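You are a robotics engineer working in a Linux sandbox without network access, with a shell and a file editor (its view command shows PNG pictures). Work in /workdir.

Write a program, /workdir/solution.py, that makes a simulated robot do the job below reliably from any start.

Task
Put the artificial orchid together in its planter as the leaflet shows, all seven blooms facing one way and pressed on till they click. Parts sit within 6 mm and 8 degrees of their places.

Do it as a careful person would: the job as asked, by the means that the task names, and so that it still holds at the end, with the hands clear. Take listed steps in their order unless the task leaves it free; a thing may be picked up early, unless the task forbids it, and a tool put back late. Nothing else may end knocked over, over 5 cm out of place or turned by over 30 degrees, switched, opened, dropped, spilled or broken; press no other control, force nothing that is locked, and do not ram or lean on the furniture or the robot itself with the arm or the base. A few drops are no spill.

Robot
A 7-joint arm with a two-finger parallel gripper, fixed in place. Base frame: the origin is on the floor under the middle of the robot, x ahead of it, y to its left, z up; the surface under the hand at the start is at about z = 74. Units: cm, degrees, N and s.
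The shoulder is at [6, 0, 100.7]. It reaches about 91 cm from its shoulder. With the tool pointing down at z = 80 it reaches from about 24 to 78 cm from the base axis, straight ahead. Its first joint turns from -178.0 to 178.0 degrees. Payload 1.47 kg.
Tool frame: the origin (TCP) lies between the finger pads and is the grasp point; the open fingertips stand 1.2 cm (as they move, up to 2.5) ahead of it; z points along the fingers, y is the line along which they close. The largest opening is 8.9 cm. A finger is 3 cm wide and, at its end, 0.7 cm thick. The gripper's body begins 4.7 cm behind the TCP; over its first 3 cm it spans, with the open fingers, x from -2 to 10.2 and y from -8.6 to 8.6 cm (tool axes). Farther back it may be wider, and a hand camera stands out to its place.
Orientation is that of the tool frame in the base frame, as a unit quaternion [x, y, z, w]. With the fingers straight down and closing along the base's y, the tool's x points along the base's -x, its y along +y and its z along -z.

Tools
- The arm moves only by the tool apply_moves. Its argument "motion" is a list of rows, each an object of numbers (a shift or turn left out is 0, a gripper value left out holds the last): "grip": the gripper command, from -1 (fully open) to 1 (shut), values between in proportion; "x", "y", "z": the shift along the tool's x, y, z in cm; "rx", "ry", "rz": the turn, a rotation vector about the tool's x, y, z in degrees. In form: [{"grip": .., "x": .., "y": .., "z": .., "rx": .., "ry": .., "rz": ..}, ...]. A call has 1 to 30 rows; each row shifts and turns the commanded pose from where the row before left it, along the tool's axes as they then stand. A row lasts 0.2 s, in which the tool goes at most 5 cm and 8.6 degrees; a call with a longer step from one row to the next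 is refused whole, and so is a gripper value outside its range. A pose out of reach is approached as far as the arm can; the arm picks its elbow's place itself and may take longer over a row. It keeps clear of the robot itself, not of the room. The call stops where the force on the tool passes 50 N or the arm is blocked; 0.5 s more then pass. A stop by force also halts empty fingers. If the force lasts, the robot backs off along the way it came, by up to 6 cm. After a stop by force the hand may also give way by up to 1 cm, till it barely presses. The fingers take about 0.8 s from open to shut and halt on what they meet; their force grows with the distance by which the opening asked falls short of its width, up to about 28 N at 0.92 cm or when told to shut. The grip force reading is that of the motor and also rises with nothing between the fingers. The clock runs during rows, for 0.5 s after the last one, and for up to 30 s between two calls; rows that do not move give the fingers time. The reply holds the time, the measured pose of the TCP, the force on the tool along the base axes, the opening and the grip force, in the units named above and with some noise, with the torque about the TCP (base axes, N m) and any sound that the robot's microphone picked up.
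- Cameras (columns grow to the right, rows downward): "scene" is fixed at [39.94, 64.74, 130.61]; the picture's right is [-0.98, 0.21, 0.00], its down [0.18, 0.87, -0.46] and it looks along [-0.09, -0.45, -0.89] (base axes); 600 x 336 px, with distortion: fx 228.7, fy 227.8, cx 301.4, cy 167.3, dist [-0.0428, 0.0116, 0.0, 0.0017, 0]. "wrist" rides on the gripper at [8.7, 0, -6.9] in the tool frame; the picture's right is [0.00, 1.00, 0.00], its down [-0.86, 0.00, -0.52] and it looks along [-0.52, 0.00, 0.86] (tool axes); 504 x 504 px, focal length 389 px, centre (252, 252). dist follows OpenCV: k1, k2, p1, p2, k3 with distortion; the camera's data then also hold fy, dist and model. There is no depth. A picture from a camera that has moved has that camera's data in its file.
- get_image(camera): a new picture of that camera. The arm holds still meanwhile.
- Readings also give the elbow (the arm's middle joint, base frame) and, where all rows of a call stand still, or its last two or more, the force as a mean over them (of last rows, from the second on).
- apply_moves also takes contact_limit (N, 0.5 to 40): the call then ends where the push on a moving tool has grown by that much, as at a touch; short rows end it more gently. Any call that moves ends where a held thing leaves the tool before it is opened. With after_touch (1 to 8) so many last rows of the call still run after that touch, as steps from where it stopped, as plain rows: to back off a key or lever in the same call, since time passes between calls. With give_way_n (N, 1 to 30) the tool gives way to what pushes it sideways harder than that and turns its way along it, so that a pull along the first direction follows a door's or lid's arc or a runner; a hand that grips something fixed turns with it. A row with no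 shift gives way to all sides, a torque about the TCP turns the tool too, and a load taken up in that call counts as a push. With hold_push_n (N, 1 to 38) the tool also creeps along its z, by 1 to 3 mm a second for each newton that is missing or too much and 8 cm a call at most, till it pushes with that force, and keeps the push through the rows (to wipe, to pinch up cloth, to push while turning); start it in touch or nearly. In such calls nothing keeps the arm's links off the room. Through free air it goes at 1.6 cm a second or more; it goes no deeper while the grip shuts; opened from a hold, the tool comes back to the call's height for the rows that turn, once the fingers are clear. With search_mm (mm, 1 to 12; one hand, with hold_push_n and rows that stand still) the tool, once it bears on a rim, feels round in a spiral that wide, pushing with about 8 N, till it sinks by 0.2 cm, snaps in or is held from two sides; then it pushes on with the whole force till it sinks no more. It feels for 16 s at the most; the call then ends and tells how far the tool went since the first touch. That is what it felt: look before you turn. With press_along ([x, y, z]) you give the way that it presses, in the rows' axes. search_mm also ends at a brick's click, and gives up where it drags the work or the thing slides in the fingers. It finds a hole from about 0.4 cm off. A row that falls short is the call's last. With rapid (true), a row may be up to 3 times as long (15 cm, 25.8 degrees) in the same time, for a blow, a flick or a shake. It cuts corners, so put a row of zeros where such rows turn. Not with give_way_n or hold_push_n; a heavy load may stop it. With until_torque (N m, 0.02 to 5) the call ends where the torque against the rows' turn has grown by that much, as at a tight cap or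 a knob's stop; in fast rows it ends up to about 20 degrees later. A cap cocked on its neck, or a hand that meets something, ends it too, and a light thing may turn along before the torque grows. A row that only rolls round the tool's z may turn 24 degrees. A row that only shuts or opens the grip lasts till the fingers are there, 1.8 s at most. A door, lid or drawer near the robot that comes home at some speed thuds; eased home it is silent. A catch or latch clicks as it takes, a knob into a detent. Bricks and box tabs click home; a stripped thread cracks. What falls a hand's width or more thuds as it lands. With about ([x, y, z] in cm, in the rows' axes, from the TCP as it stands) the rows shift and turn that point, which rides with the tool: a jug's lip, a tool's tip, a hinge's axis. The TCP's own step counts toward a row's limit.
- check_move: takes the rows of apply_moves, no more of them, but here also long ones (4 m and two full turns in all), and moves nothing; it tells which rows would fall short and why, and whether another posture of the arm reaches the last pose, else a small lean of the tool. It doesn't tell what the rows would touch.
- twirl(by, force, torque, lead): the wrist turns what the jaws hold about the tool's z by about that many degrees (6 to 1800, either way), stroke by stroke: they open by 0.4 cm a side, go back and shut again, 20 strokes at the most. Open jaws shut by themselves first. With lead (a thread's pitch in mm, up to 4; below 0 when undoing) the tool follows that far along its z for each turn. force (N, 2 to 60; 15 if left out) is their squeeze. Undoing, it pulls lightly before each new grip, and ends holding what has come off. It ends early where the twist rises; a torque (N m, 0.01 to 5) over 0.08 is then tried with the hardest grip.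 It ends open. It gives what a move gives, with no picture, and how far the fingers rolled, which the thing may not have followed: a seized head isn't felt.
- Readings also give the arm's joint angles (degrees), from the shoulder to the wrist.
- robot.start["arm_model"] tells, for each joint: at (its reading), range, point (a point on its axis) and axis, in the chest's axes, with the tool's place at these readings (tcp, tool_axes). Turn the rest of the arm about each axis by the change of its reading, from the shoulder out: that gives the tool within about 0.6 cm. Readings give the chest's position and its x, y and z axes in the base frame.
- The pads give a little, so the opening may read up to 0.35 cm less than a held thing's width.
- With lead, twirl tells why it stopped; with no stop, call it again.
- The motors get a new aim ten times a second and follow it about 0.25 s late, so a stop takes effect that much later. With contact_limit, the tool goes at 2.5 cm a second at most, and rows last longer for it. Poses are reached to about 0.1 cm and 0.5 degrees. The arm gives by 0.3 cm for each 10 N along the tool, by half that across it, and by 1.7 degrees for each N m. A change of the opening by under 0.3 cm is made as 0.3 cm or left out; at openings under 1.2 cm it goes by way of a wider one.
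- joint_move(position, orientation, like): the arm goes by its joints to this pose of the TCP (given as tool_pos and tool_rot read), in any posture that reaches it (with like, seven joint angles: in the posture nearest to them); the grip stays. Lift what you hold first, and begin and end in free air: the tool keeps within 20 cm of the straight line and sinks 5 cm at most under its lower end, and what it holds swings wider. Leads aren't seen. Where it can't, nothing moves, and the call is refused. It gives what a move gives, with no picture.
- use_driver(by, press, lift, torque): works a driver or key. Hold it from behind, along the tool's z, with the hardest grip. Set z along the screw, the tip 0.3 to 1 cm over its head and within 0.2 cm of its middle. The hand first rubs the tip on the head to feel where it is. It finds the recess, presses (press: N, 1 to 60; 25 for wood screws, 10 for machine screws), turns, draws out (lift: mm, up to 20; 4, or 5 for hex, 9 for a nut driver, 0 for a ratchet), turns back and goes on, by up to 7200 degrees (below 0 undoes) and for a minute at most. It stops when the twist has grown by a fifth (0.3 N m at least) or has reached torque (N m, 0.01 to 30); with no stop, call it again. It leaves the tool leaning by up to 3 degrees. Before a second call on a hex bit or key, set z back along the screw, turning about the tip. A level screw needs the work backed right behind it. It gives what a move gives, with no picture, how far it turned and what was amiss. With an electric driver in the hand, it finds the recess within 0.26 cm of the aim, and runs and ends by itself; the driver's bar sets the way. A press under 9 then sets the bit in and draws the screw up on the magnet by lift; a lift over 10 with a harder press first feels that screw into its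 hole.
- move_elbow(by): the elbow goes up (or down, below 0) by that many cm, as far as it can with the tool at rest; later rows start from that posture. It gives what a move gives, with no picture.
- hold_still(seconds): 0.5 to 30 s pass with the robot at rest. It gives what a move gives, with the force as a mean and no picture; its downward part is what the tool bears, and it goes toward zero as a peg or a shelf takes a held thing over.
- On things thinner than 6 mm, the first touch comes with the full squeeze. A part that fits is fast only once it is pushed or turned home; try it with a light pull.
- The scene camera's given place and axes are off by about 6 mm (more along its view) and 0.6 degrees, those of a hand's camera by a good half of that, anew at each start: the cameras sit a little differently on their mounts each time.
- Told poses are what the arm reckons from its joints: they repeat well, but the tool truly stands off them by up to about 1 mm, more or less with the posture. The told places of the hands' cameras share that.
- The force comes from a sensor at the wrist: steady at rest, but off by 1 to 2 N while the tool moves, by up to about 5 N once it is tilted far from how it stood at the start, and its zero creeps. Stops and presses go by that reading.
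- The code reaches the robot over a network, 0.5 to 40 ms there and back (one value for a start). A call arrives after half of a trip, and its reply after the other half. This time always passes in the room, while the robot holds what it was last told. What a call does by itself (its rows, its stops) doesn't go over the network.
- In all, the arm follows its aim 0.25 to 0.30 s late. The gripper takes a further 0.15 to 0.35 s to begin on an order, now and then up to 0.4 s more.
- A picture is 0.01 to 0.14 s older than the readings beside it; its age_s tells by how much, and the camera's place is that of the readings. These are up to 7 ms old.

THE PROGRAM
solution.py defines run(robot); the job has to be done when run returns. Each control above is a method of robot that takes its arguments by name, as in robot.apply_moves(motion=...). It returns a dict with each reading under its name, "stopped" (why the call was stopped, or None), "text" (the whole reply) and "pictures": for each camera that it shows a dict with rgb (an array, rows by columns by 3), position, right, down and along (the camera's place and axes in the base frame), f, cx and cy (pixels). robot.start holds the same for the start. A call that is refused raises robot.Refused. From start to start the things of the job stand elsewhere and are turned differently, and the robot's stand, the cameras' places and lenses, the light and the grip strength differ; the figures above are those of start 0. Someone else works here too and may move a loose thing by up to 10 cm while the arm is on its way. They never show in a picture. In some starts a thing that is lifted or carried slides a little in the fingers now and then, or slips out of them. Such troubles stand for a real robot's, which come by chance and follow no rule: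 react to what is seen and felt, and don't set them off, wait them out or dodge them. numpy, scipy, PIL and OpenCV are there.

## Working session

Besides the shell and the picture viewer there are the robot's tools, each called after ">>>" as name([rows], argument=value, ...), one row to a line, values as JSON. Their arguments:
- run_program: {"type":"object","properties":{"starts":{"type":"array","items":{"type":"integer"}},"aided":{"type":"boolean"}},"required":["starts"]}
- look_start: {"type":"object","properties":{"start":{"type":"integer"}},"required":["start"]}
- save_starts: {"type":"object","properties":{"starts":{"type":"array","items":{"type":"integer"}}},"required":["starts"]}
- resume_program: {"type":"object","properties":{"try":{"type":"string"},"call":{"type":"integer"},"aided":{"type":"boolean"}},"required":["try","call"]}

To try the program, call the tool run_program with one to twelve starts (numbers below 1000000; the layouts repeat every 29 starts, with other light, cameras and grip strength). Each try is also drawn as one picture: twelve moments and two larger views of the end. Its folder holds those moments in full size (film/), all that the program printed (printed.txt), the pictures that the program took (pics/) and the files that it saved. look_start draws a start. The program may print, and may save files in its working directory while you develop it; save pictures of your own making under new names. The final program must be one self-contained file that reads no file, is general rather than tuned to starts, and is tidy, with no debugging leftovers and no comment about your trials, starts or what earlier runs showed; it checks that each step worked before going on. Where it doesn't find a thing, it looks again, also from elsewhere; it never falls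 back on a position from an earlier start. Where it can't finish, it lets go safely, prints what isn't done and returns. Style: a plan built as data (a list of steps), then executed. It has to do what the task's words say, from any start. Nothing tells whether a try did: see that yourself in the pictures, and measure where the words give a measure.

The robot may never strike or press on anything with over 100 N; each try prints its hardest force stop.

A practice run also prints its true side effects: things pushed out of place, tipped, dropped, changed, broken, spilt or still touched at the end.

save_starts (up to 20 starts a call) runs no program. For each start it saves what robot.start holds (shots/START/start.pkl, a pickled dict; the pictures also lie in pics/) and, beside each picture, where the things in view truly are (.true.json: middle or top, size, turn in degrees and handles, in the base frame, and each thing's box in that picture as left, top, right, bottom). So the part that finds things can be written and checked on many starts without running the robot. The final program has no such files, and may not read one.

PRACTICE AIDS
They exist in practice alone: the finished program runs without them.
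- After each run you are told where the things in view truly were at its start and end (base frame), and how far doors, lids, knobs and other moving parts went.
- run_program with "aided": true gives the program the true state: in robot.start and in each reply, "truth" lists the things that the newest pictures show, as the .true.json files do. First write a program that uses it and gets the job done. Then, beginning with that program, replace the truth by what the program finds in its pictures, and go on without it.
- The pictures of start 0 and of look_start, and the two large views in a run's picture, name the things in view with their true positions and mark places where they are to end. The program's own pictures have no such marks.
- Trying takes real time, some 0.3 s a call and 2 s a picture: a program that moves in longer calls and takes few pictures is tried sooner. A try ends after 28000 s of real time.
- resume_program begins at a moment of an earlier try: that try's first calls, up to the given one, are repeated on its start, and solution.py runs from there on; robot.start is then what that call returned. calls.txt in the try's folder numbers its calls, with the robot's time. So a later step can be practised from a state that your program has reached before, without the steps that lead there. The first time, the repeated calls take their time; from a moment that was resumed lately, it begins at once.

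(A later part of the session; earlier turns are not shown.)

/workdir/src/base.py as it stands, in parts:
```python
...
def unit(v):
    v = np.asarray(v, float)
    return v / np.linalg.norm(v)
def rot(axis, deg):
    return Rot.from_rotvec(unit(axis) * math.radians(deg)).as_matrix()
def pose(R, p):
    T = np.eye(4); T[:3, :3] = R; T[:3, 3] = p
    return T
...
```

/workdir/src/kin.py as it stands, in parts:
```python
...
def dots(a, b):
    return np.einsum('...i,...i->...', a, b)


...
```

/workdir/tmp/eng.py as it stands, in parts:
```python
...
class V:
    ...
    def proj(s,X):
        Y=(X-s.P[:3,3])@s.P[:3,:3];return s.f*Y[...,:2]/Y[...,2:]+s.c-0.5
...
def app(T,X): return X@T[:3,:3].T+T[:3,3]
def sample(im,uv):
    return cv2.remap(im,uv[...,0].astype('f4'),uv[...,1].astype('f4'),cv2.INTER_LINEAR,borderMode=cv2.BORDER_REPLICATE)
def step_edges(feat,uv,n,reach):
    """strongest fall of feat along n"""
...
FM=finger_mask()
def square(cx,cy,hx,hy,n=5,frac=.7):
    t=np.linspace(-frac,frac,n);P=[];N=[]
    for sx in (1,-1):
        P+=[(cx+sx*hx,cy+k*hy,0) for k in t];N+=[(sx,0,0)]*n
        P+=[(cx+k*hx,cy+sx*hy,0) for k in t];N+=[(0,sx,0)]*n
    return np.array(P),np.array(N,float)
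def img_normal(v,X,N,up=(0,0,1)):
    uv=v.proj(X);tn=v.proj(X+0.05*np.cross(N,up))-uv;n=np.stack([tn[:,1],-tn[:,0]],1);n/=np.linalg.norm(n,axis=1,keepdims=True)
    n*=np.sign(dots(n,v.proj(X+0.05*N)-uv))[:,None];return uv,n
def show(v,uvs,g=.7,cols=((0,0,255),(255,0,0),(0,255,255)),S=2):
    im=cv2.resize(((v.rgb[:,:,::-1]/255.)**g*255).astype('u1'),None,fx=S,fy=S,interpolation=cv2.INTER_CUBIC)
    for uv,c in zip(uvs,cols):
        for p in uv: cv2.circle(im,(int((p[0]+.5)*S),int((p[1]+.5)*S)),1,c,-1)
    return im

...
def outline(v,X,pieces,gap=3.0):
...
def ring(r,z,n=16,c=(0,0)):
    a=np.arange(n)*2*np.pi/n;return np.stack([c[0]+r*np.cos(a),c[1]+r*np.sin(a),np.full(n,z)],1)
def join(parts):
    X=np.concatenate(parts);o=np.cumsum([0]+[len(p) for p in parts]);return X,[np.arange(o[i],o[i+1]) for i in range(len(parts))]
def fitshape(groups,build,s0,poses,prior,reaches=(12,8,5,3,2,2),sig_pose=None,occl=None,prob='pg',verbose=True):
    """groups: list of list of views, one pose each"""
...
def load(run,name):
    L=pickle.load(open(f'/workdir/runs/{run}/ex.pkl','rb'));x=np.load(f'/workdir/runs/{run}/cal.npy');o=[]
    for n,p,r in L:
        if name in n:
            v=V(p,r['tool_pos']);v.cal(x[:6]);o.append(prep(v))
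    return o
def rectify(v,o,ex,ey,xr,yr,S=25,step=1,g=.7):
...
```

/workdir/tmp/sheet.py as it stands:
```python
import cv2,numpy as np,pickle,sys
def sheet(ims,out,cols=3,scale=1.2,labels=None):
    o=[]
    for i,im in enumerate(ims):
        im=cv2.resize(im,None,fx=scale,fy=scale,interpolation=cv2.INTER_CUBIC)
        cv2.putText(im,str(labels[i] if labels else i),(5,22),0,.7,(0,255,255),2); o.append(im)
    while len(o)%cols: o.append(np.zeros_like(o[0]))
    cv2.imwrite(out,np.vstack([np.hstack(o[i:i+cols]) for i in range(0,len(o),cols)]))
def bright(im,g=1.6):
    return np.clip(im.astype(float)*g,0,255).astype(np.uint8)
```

View /workdir/tmp/a.png

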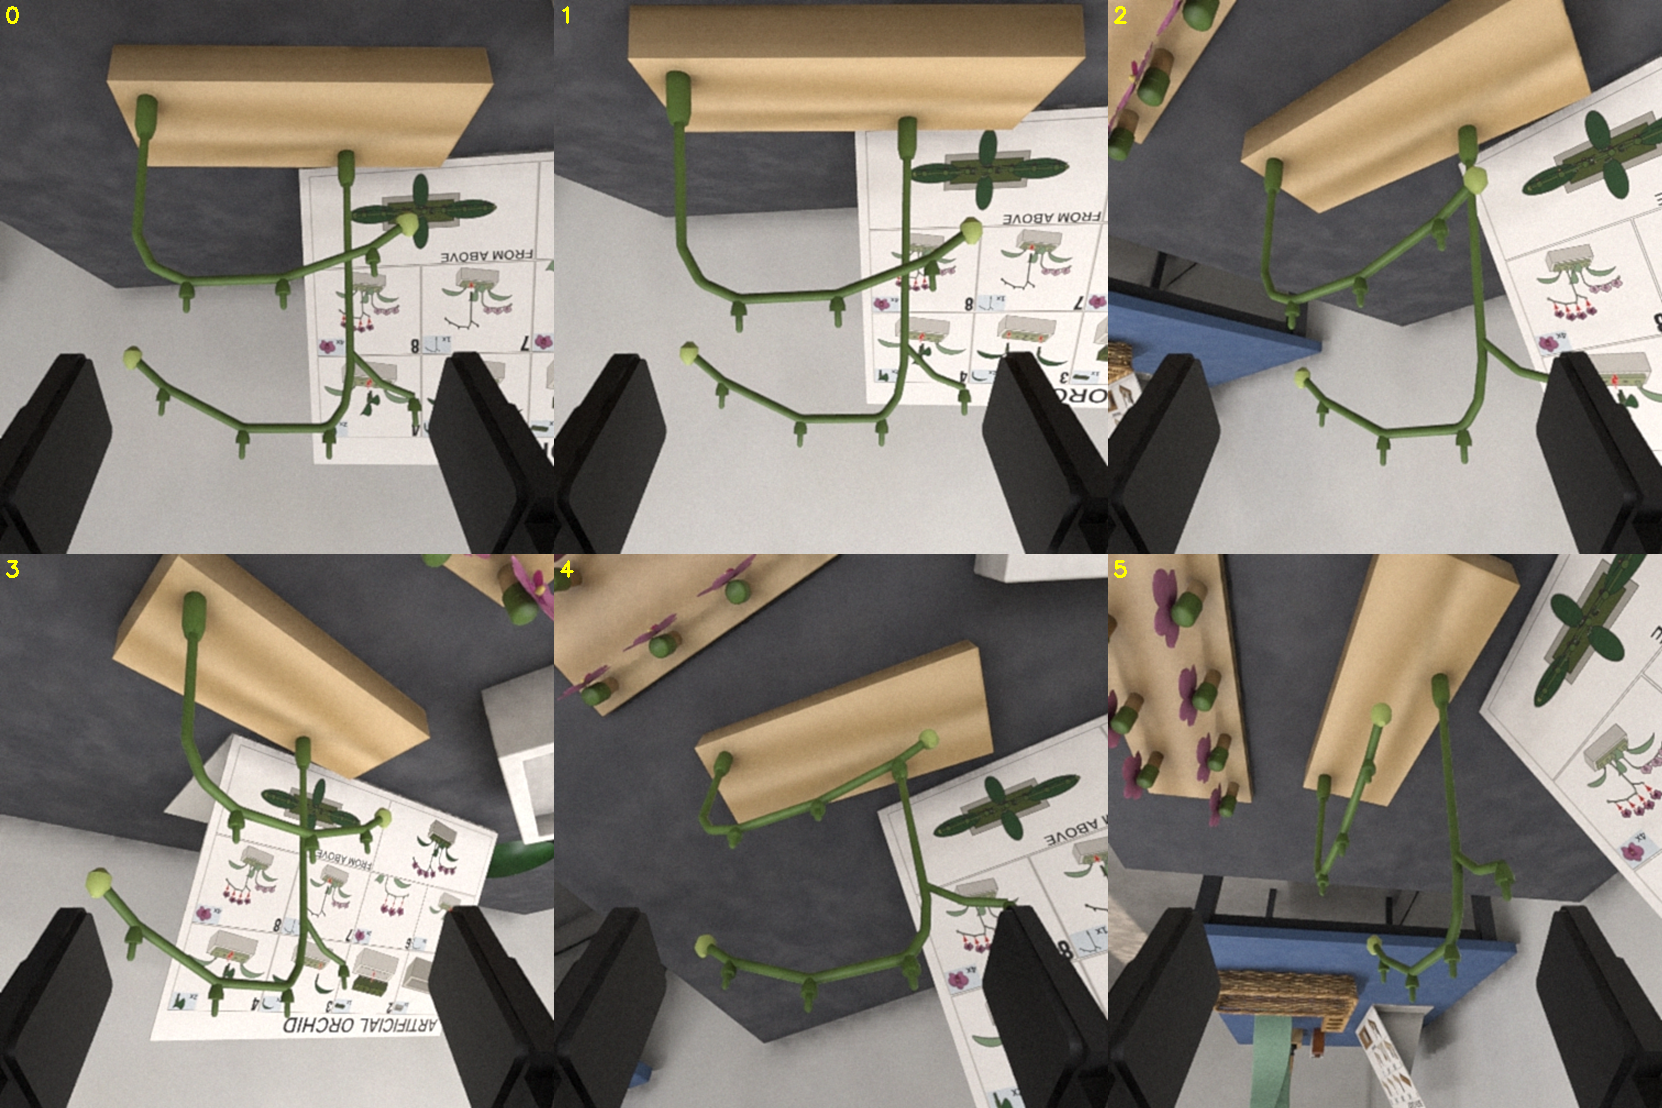

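View /workdir/tmp/b.png

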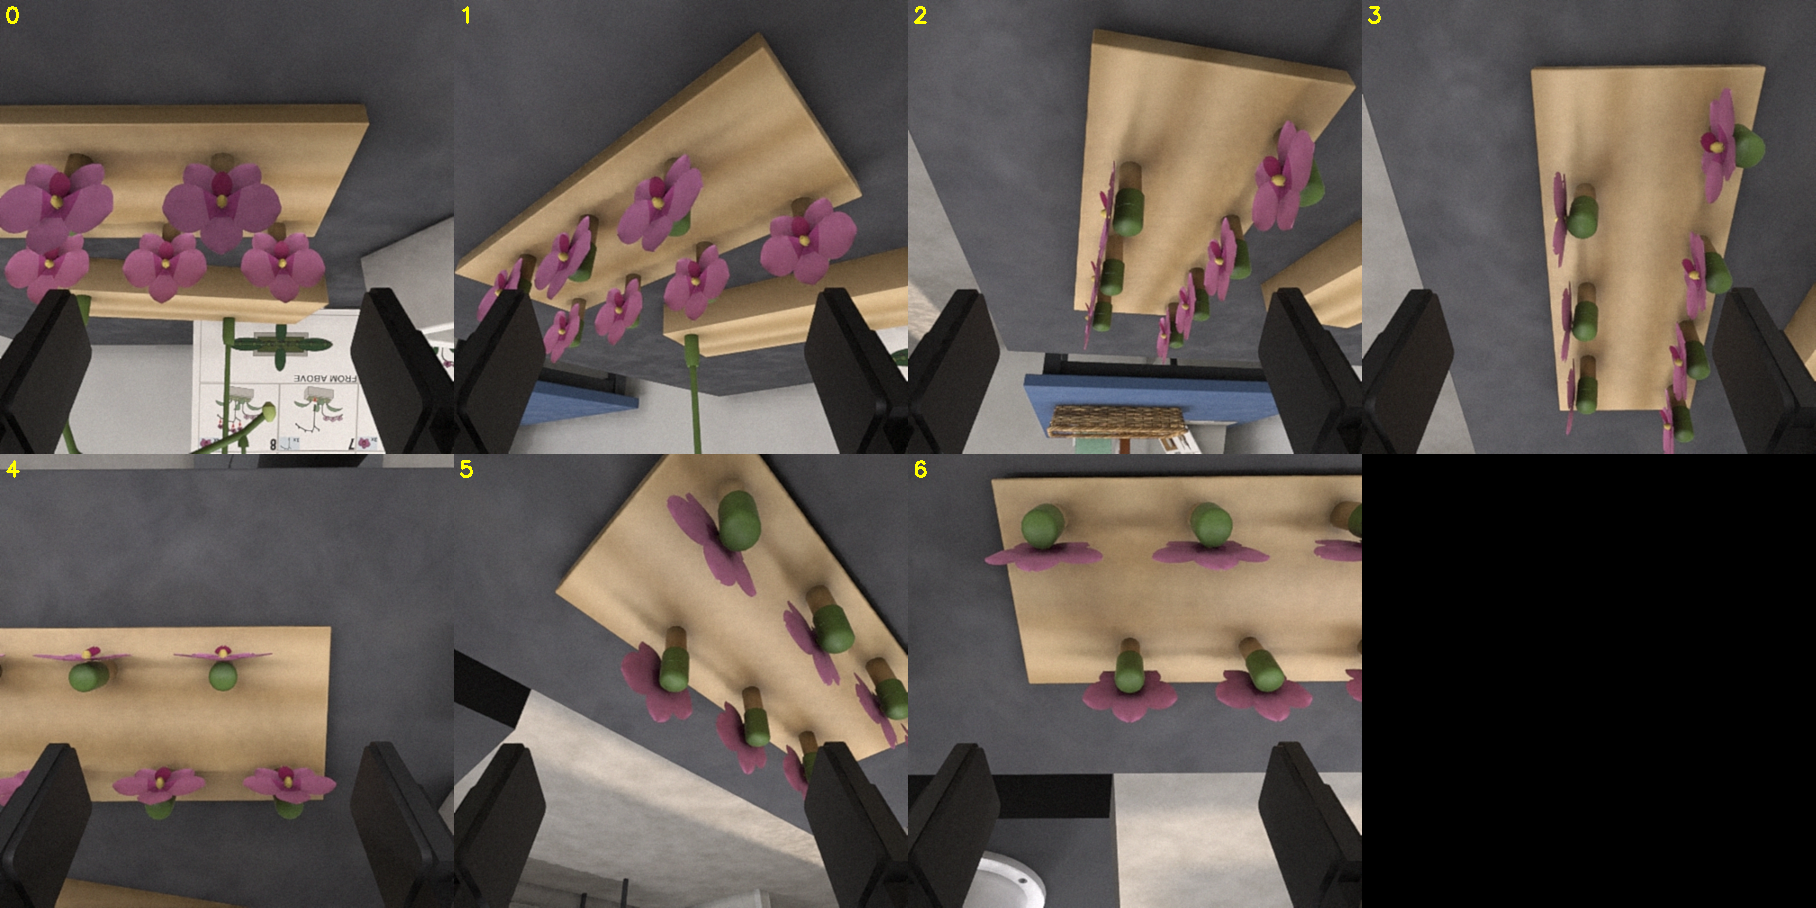

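View /workdir/tmp/c.png

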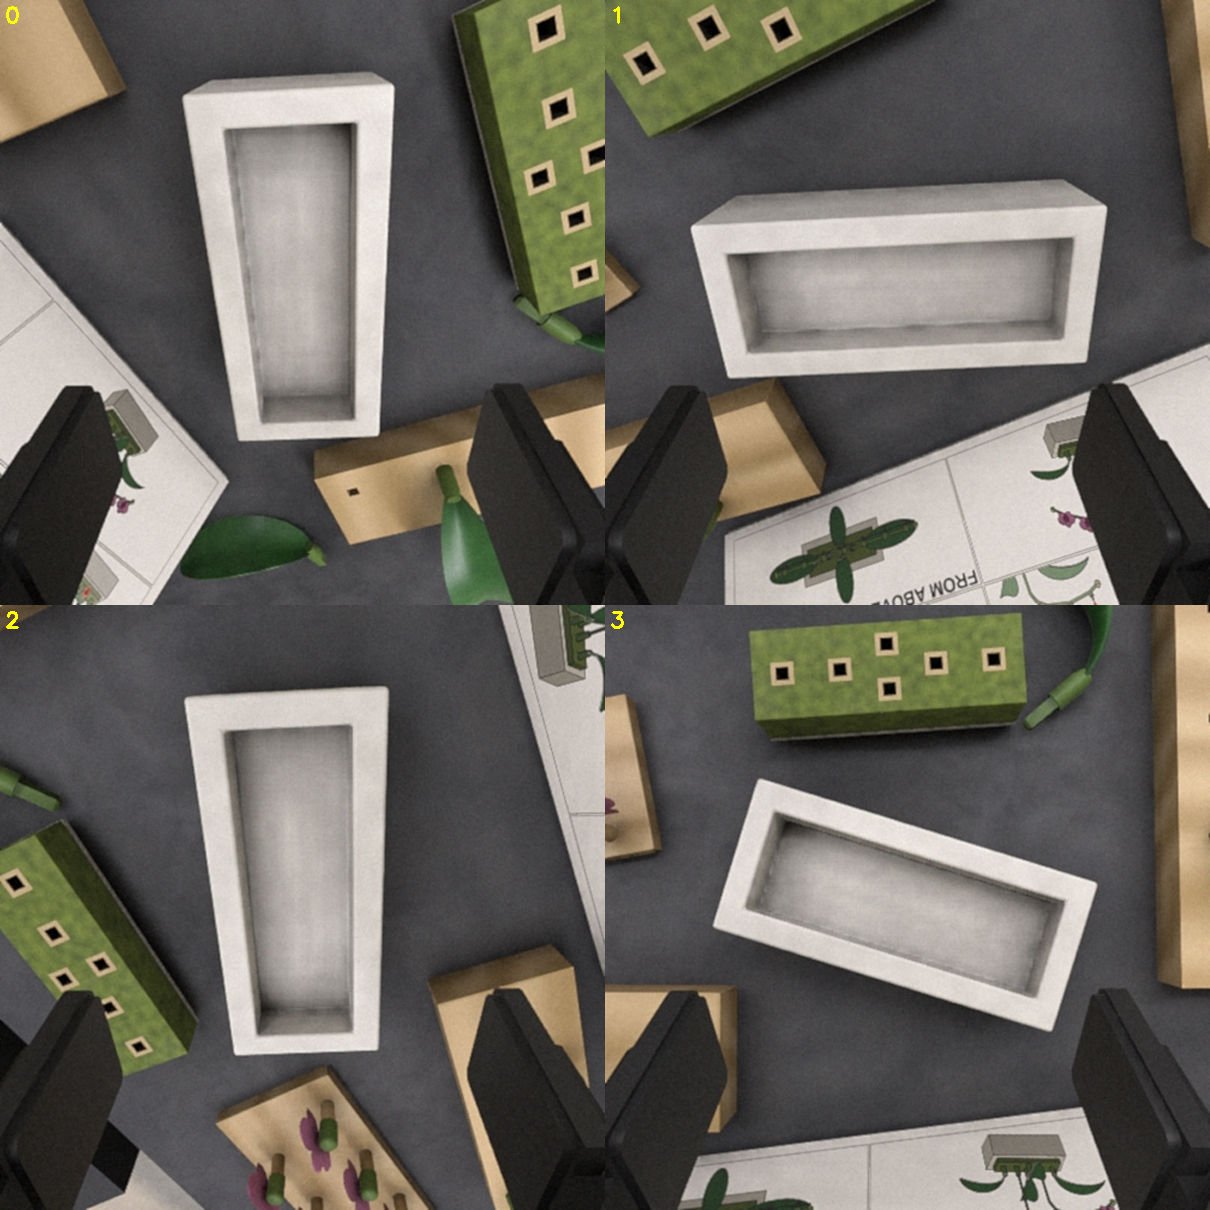

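```bash
cd /workdir; cat > tmp/planter.py <<'E'
exec(open('/workdir/tmp/eng.py').read())
vs=load('008_start6','planter')
# params: x y yaw, ztop, L W l w, depth
x=np.array([47.6,7.5,62,81,10,4.4,8.6,2.9])
def model(x):
    T=pose(rot([0,0,1],x[2]),[x[0],x[1],x[3]])
    p1,n1=square(0,0,x[4],x[5],25,.9);p2,n2=square(0,0,x[6],x[7],25,.9)
    return T,np.r_[p1,p2],np.r_[n1,-n2]
for reach in (8,4,2,2):
    T,P,N=model(x);obs=[]
    for v in vs:
        uv,n=img_normal(v,app(T,P),N@T[:3,:3].T)
        off,w=step_edges(v.img.mean(2),uv,n,reach);ok=(w>3)&(sample(FM,uv[None])[0]==0)
        obs.append((v,np.flatnonzero(ok),(uv+n*off[:,None])[ok],n[ok]))
    def res(y):
        T,P,N=model(y);X=app(T,P)
        return np.concatenate([dots(v.proj(X[k])-b,n) for v,k,b,n in obs])
    x=least_squares(res,x,loss='soft_l1',f_scale=.5).x;print(np.round(x,3),np.std(res(x)))
T,P,N=model(x)
ims=[]
for v in vs:
    F=square(0,0,x[6],x[7],12,1)[0]
    ims.append(show(v,[v.proj(app(T,P)),v.proj(app(T,F-[0,0,2.8])),v.proj(app(T,square(0,0,x[4],x[5],12,1)[0]-[0,0,7]))],g=1.3)[:800,100:900])
sheet(ims,'tmp/a.png',2,1)
E
python tmp/planter.py
```

```text
[47.575  7.577 62.401 80.932  9.995  4.391  8.579  2.881] 0.5781862286545583
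[47.575  7.577 62.407 80.934  9.993  4.39   8.578  2.881] 0.24479614764093813
[47.575  7.577 62.408 80.935  9.992  4.39   8.578  2.881] 0.21004967472160677
[47.575  7.577 62.408 80.935  9.992  4.39   8.578  2.881] 0.2107934995947072
```

View /workdir/tmp/a.png

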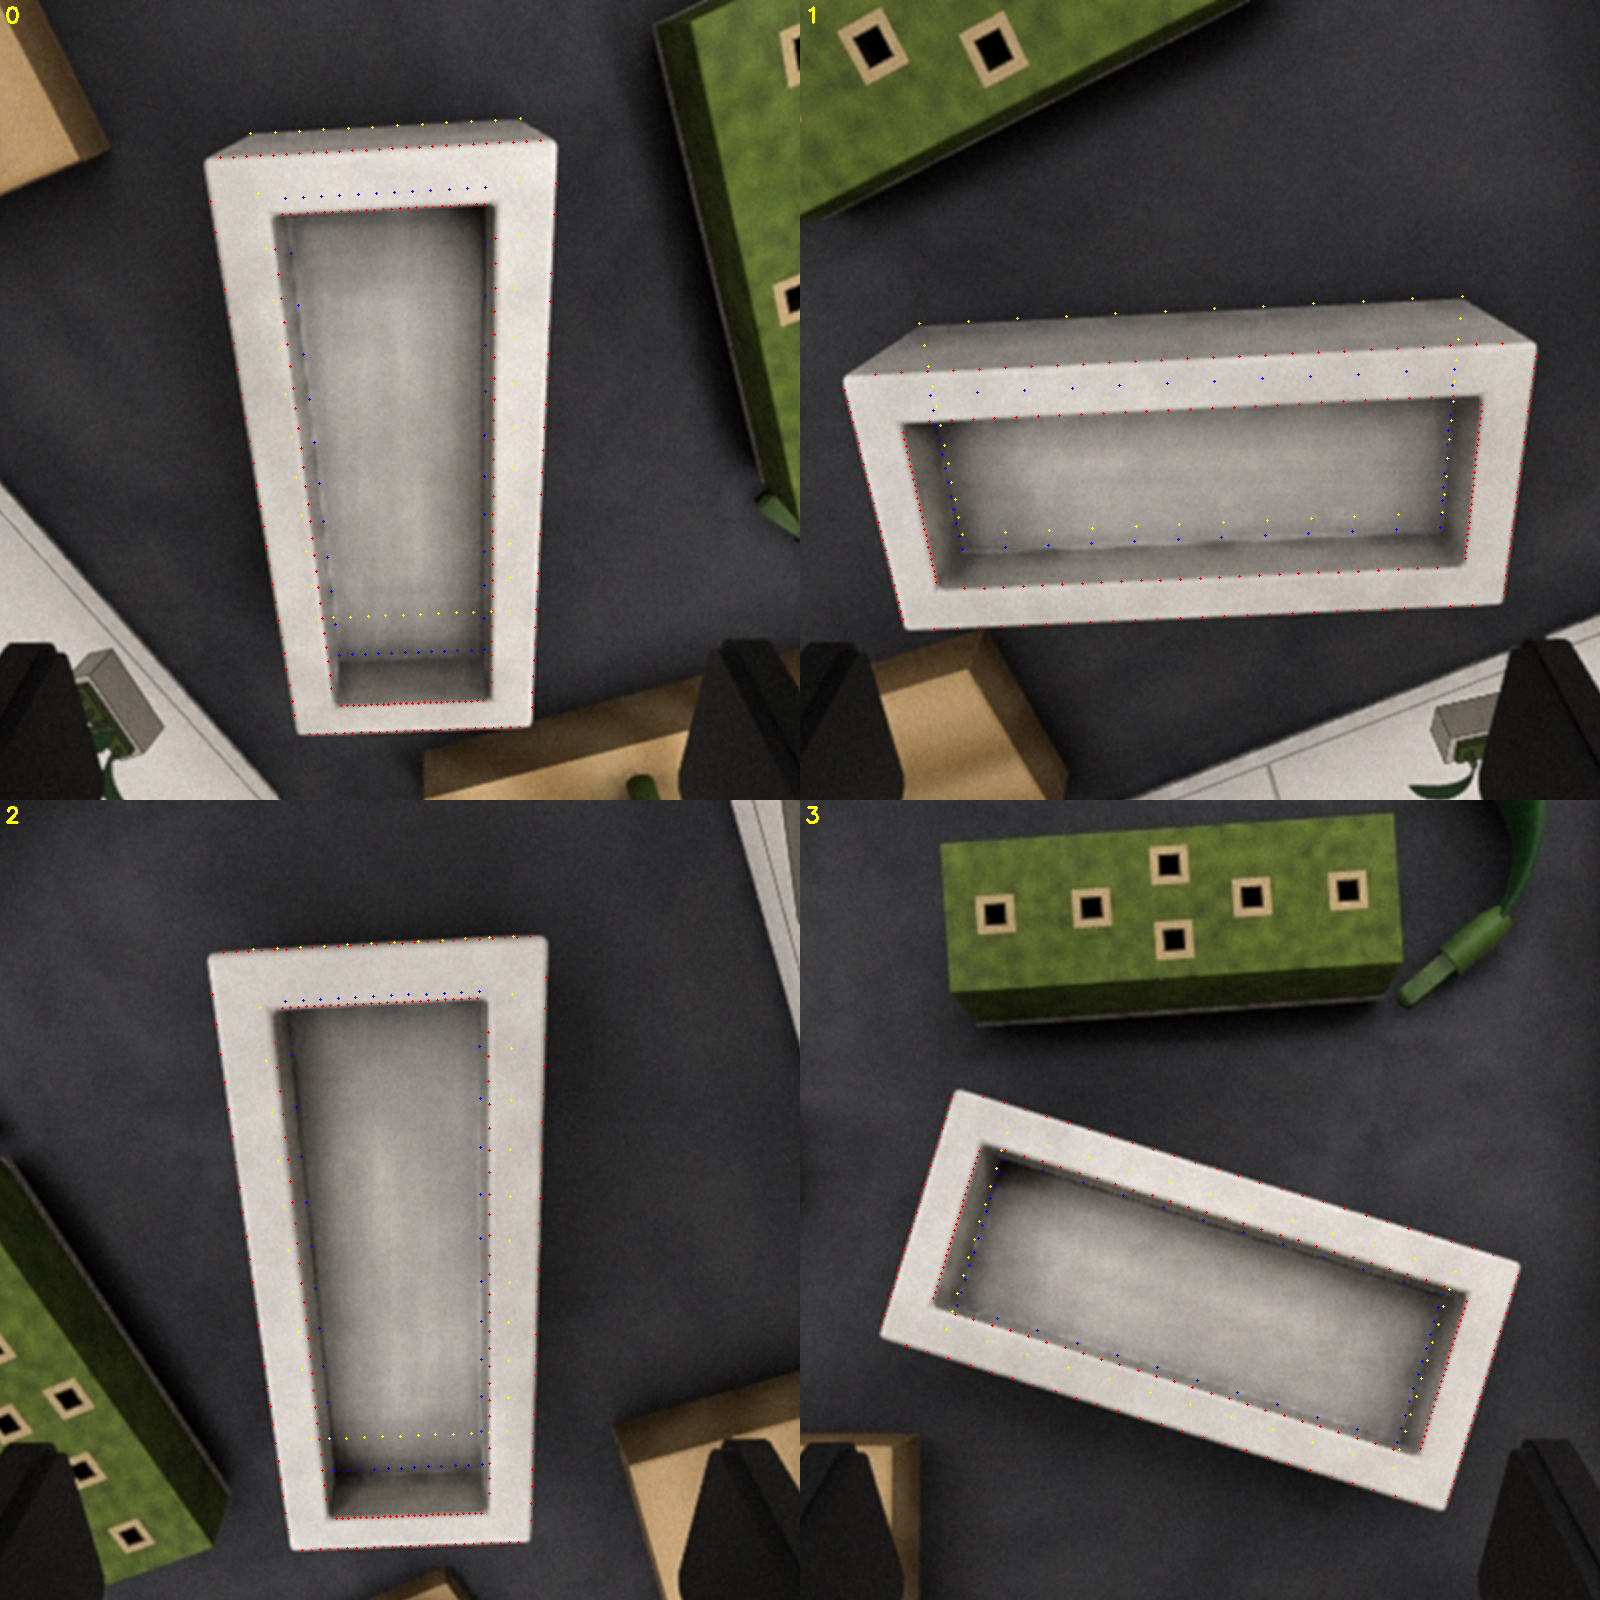

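```bash
cd /workdir; cat > tmp/spike.py <<'E'
exec(open('/workdir/tmp/eng.py').read())
vs=load('008_start6','spike')
def tube(a,b,r,n=10):
    a=np.array([a[0],0,a[1]]);b=np.array([b[0],0,b[1]]);d=unit(b-a);e=np.cross(d,[0,1,0]);t=np.arange(n)*2*np.pi/n
    c=r*(np.outer(np.cos(t),e)+np.outer(np.sin(t),[0,1,0]))
    return np.r_[a+c,b+c,a-d*r*.7+c*.7,b+d*r*.7+c*.7]
def ball(c,r):
    return np.concatenate([ring(r*math.cos(a),c[1]+r*math.sin(a),10,(c[0],0)) for a in np.radians([-75,-45,-15,15,45,75])])
def make(kind):
    def build(s):
        cr,ch,cr2,ch2,sr,br,kr,kz0,kr2,kz1,pr,pz,nr=s[:13];n=s[13:].reshape(-1,2)
        parts=[np.concatenate([ring(cr,0),ring(cr,ch),ring(cr2,ch2)])]
        if kind=='short':
            chain=[(0,2.5)]+list(n[:6]);pins=n[2:5];bud=n[5];extra=[]
        else:
            chain=[(0,2.5)]+list(n[:6]);pins=n[[2,3,4,8]];bud=n[5];extra=[(n[6],n[7]),(n[7],n[8])]
        for a,b in list(zip(chain,chain[1:]))+extra: parts.append(tube(a,b,sr))
        parts.append(ball(bud,br))
        for x,z in pins:
            parts+=[np.r_[ring(nr,z,10,(x,0)),ring(nr,z+kz0,10,(x,0))],np.r_[ring(kr,z+kz0,12,(x,0)),ring(kr2,z+kz1,12,(x,0))],np.r_[ring(pr,z+kz1,10,(x,0)),ring(pr,z+pz-.15,10,(x,0)),ring(pr*.5,z+pz,10,(x,0))]]
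        return join(parts)
    return build
base=[.68,2.0,.5,2.7,.28,.6,.45,.55,.3,1.0,.19,1.7,.25]
S0={'short':base+[0,9.5,1,11.6,3.1,12.6,8.4,12.6,13.5,10.9,15.9,9.4],'tall':base+[0,16.5,.5,19,1.6,20.2,7,20.4,12.1,18.1,14.3,16.4,0,15.5,-1.9,17.5,-3.8,18.3]}
B=pose(rot([0,0,1],-101),[53.2,-17.9,77])
P0={'short':B@pose(rot([0,0,1],180)@rot([0,1,0],2),[9.5,-2.8,0]),'tall':B@pose(rot([0,1,0],2),[-4,2.8,0])}
out={};ov=[[] for v in vs]
for kind in S0:
    s0=np.array(S0[kind]);b=make(kind)
    s,poses,obs=fitshape([vs],b,s0,[P0[kind]],lambda s,P:np.r_[(s-s0)*30,(P[0][2,3]-77)*20],reaches=(12,8))
    s,poses,obs=fitshape([vs],b,s,poses,lambda s,P:np.r_[(s-s0)*1,(P[0][2,3]-77)*20,s[13]*100],reaches=(8,5,3,2,2,1.5),occl=lambda v,W,g:W[:,2]>77.1)
    print(kind,np.round(s[:13],3).tolist(),np.round(s[13:],2).reshape(-1,2).tolist());print(np.round(poses[0],3));X,pc=b(s);print(X.min(0),X.max(0))
    for i,v in enumerate(vs): ov[i].append(outline(v,app(poses[0],X),pc,2)[3])
    out[kind]=(s,poses[0])
pickle.dump(out,open('tmp/spike.pkl','wb'))
sheet([show(vs[i],ov[i],S=4)[600:1800,300:1900] for i in (1,2)],'tmp/a.png',1,1)
E
python tmp/spike.py
```

```text
12 1638 med 0.35 p90 2.11
8 1673 med 0.26 p90 0.91
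8 1653 med 0.25 p90 0.82
5 1652 med 0.23 p90 0.75
3 1643 med 0.23 p90 0.73
2 1629 med 0.21 p90 0.68
2 1635 med 0.22 p90 0.67
1.5 1613 med 0.21 p90 0.65
short [0.662, 2.037, 0.49, 2.728, 0.287, 0.652, 0.408, 0.476, 0.439, 0.883, 0.19, 1.779, 0.344] [[0.0, 9.67], [1.0, 11.63], [3.0, 12.64], [8.3, 12.65], [13.51, 10.94], [15.78, 9.5]]
[[ 1.8300e-01 -9.8300e-01  8.0000e-03  4.8654e+01]
 [ 9.8200e-01  1.8300e-01  3.6000e-02 -2.7136e+01]
 [-3.7000e-02  1.0000e-03  9.9900e-01  7.7001e+01]
 [ 0.0000e+00  0.0000e+00  0.0000e+00  1.0000e+00]]
[-0.6621425 -0.6621425  0.       ] [16.41173525  0.6621425  14.42883588]
12 2292 med 0.28 p90 1.09
8 2307 med 0.24 p90 0.96
8 2275 med 0.21 p90 0.89
5 2274 med 0.2 p90 0.86
3 2262 med 0.19 p90 0.88
2 2250 med 0.19 p90 0.85
2 2245 med 0.19 p90 0.84
1.5 2226 med 0.18 p90 0.8
tall [0.66, 2.054, 0.473, 2.751, 0.278, 0.682, 0.383, 0.422, 0.45, 0.871, 0.187, 1.777, 0.329] [[0.0, 16.66], [0.4, 18.87], [1.4, 20.27], [6.7, 20.47], [11.9, 18.16], [14.17, 16.41], [0.04, 15.51], [-2.04, 17.46], [-3.99, 18.16]]
[[-1.8300e-01  9.8300e-01 -8.0000e-03  5.6714e+01]
 [-9.8200e-01 -1.8400e-01 -3.8000e-02 -1.4479e+01]
 [-3.9000e-02  1.0000e-03  9.9900e-01  7.7000e+01]
 [ 0.0000e+00  0.0000e+00  0.0000e+00  1.0000e+00]]
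[-4.44083178 -0.65973714  0.        ] [14.83015136  0.65973714 22.24445744]
```

View /workdir/tmp/a.png

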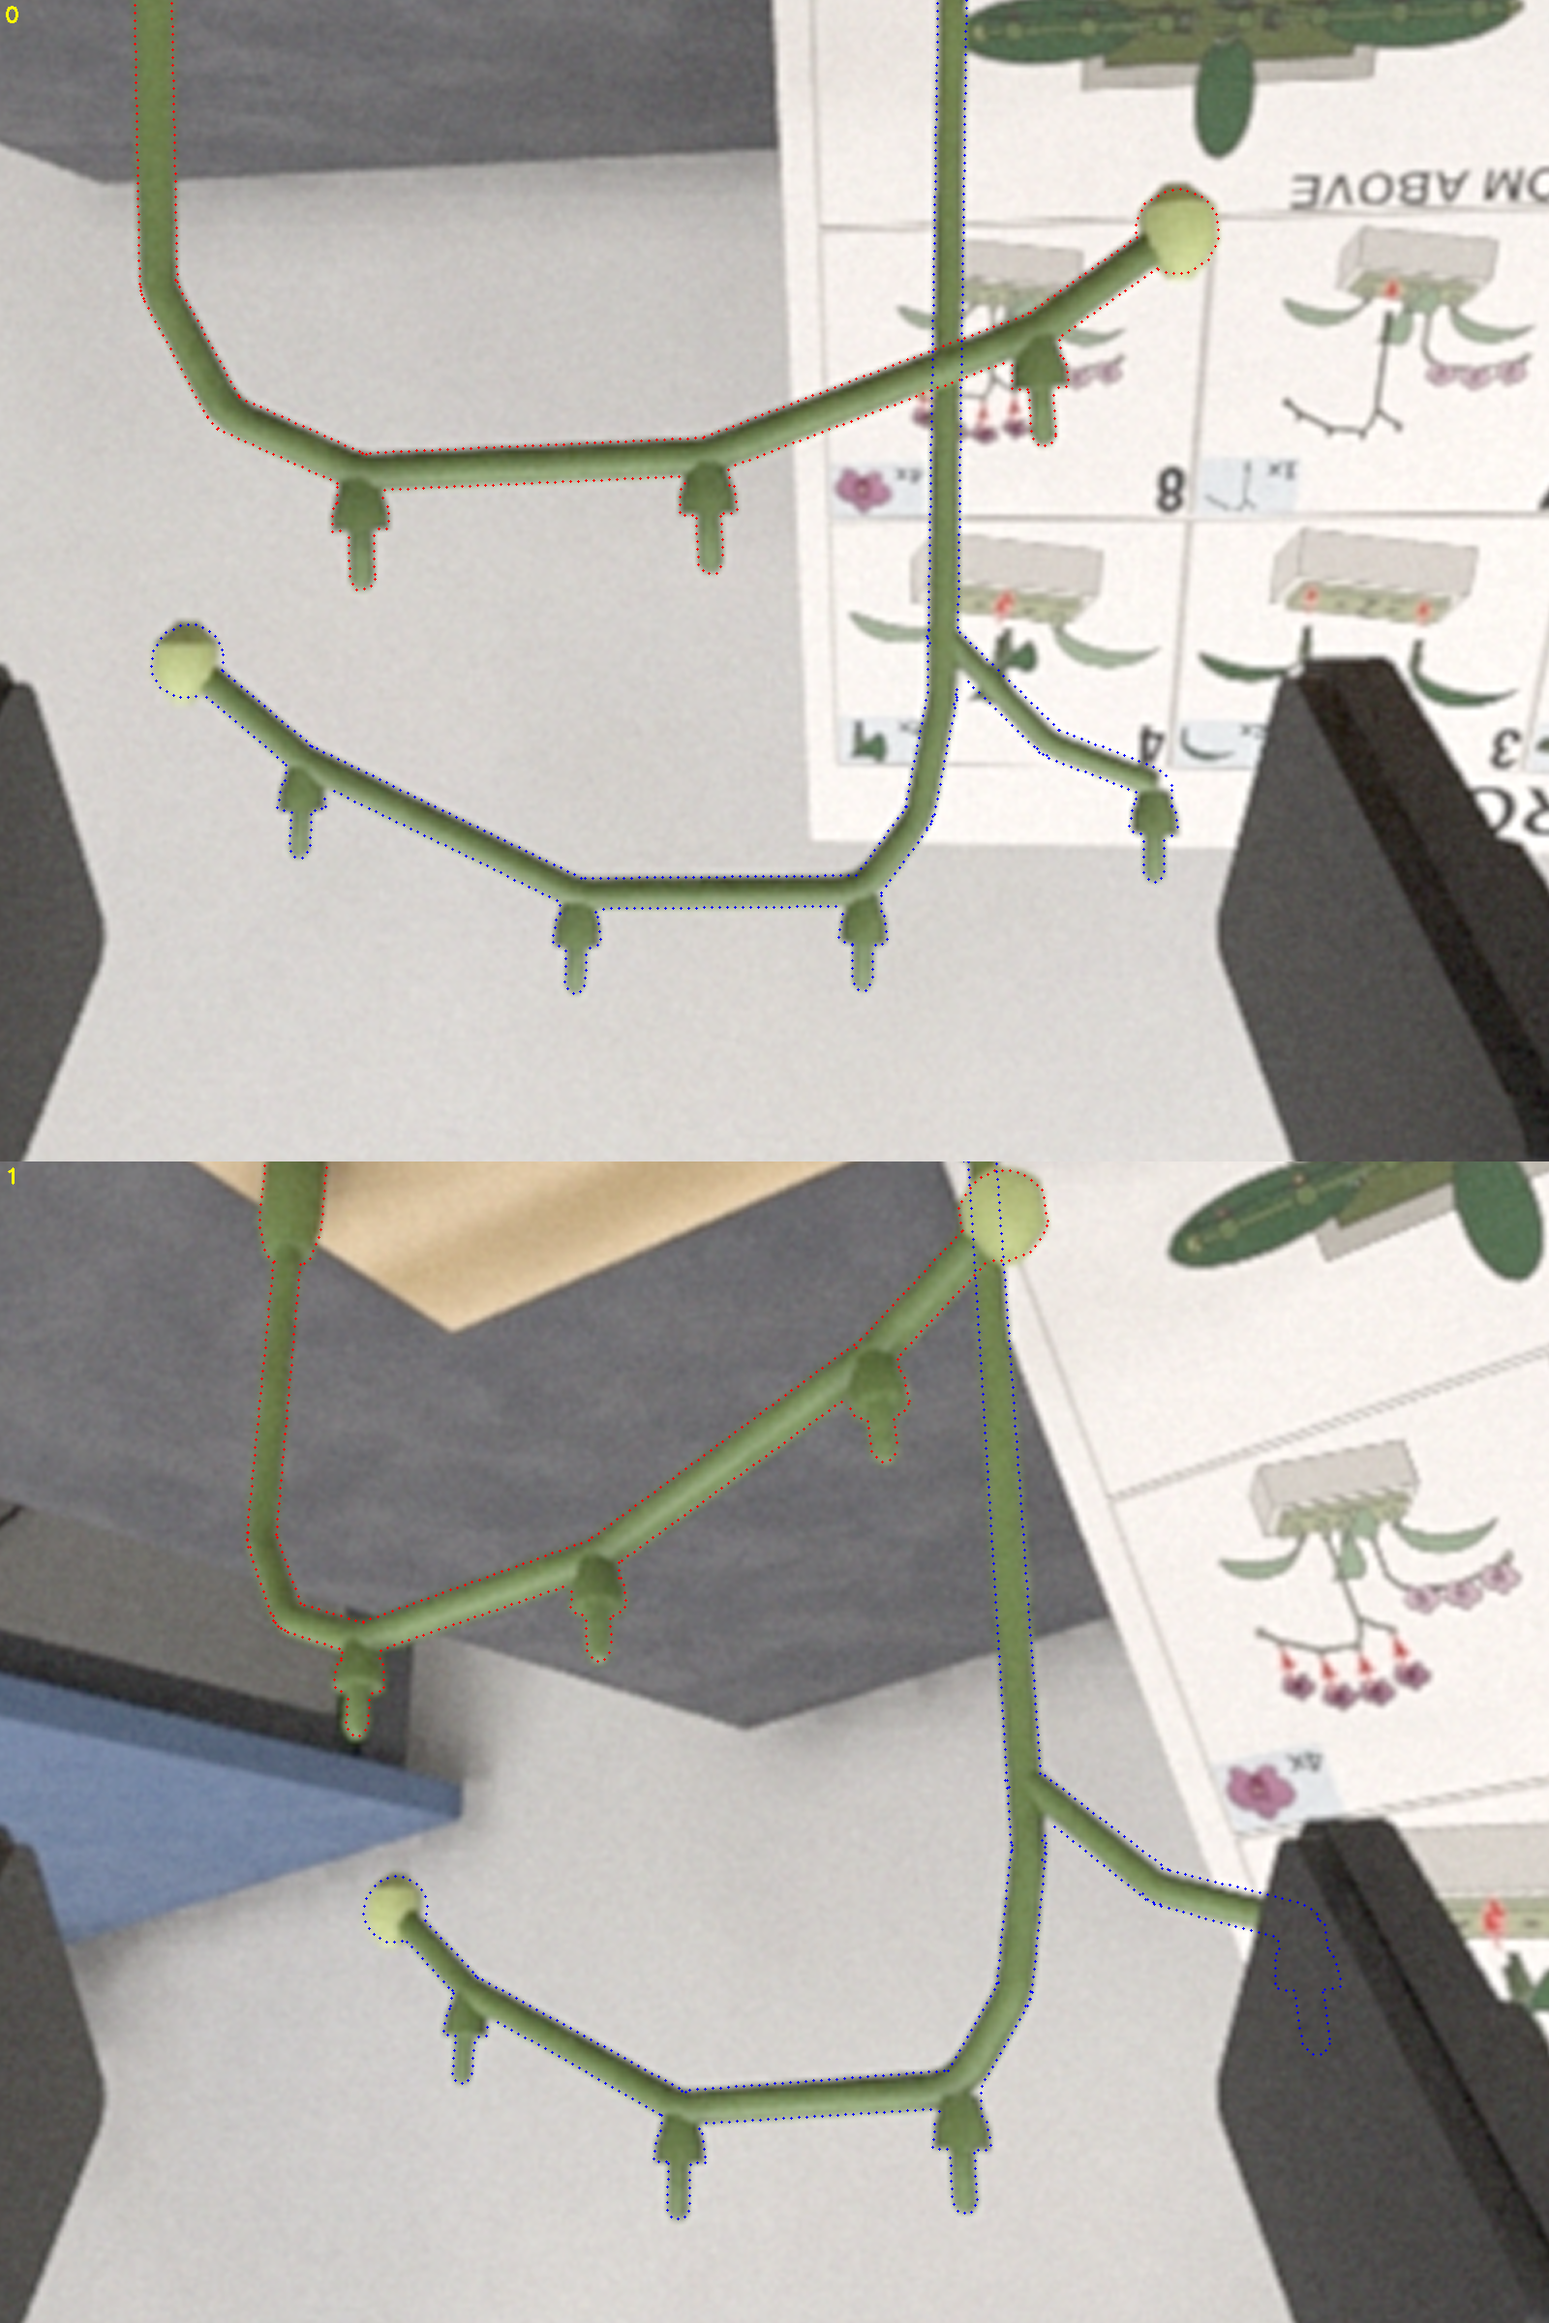

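```bash
cd /workdir; cat > tmp/t.py <<'E'
exec(open('/workdir/tmp/eng.py').read())
vs=load('008_start6','bloom')
o=np.array([32.3,-14.9,77])
ims=[rectify(vs[0],o+[-.9,0,0],[0,-1,0],[0,0,1],(-3.5,3.5),(-2.5,4.5),S=110,step=.5),
rectify(vs[2],o,[-1,0,0],[0,0,1],(-3.5,3.5),(-2.5,4.5),S=110,step=.5),
rectify(vs[4],o+[0,0,1.5],[0,-1,0],[1,0,0],(-3.5,3.5),(-3.5,3.5),S=110,step=.5),
rectify(vs[6],o+[-.9,0,0],[0,-1,0],[0,0,1],(-3.5,3.5),(-2.5,4.5),S=110,step=.5)]
sheet(ims,'tmp/a.png',2,1)
E
python tmp/t.py
```

```text
(no output)
```

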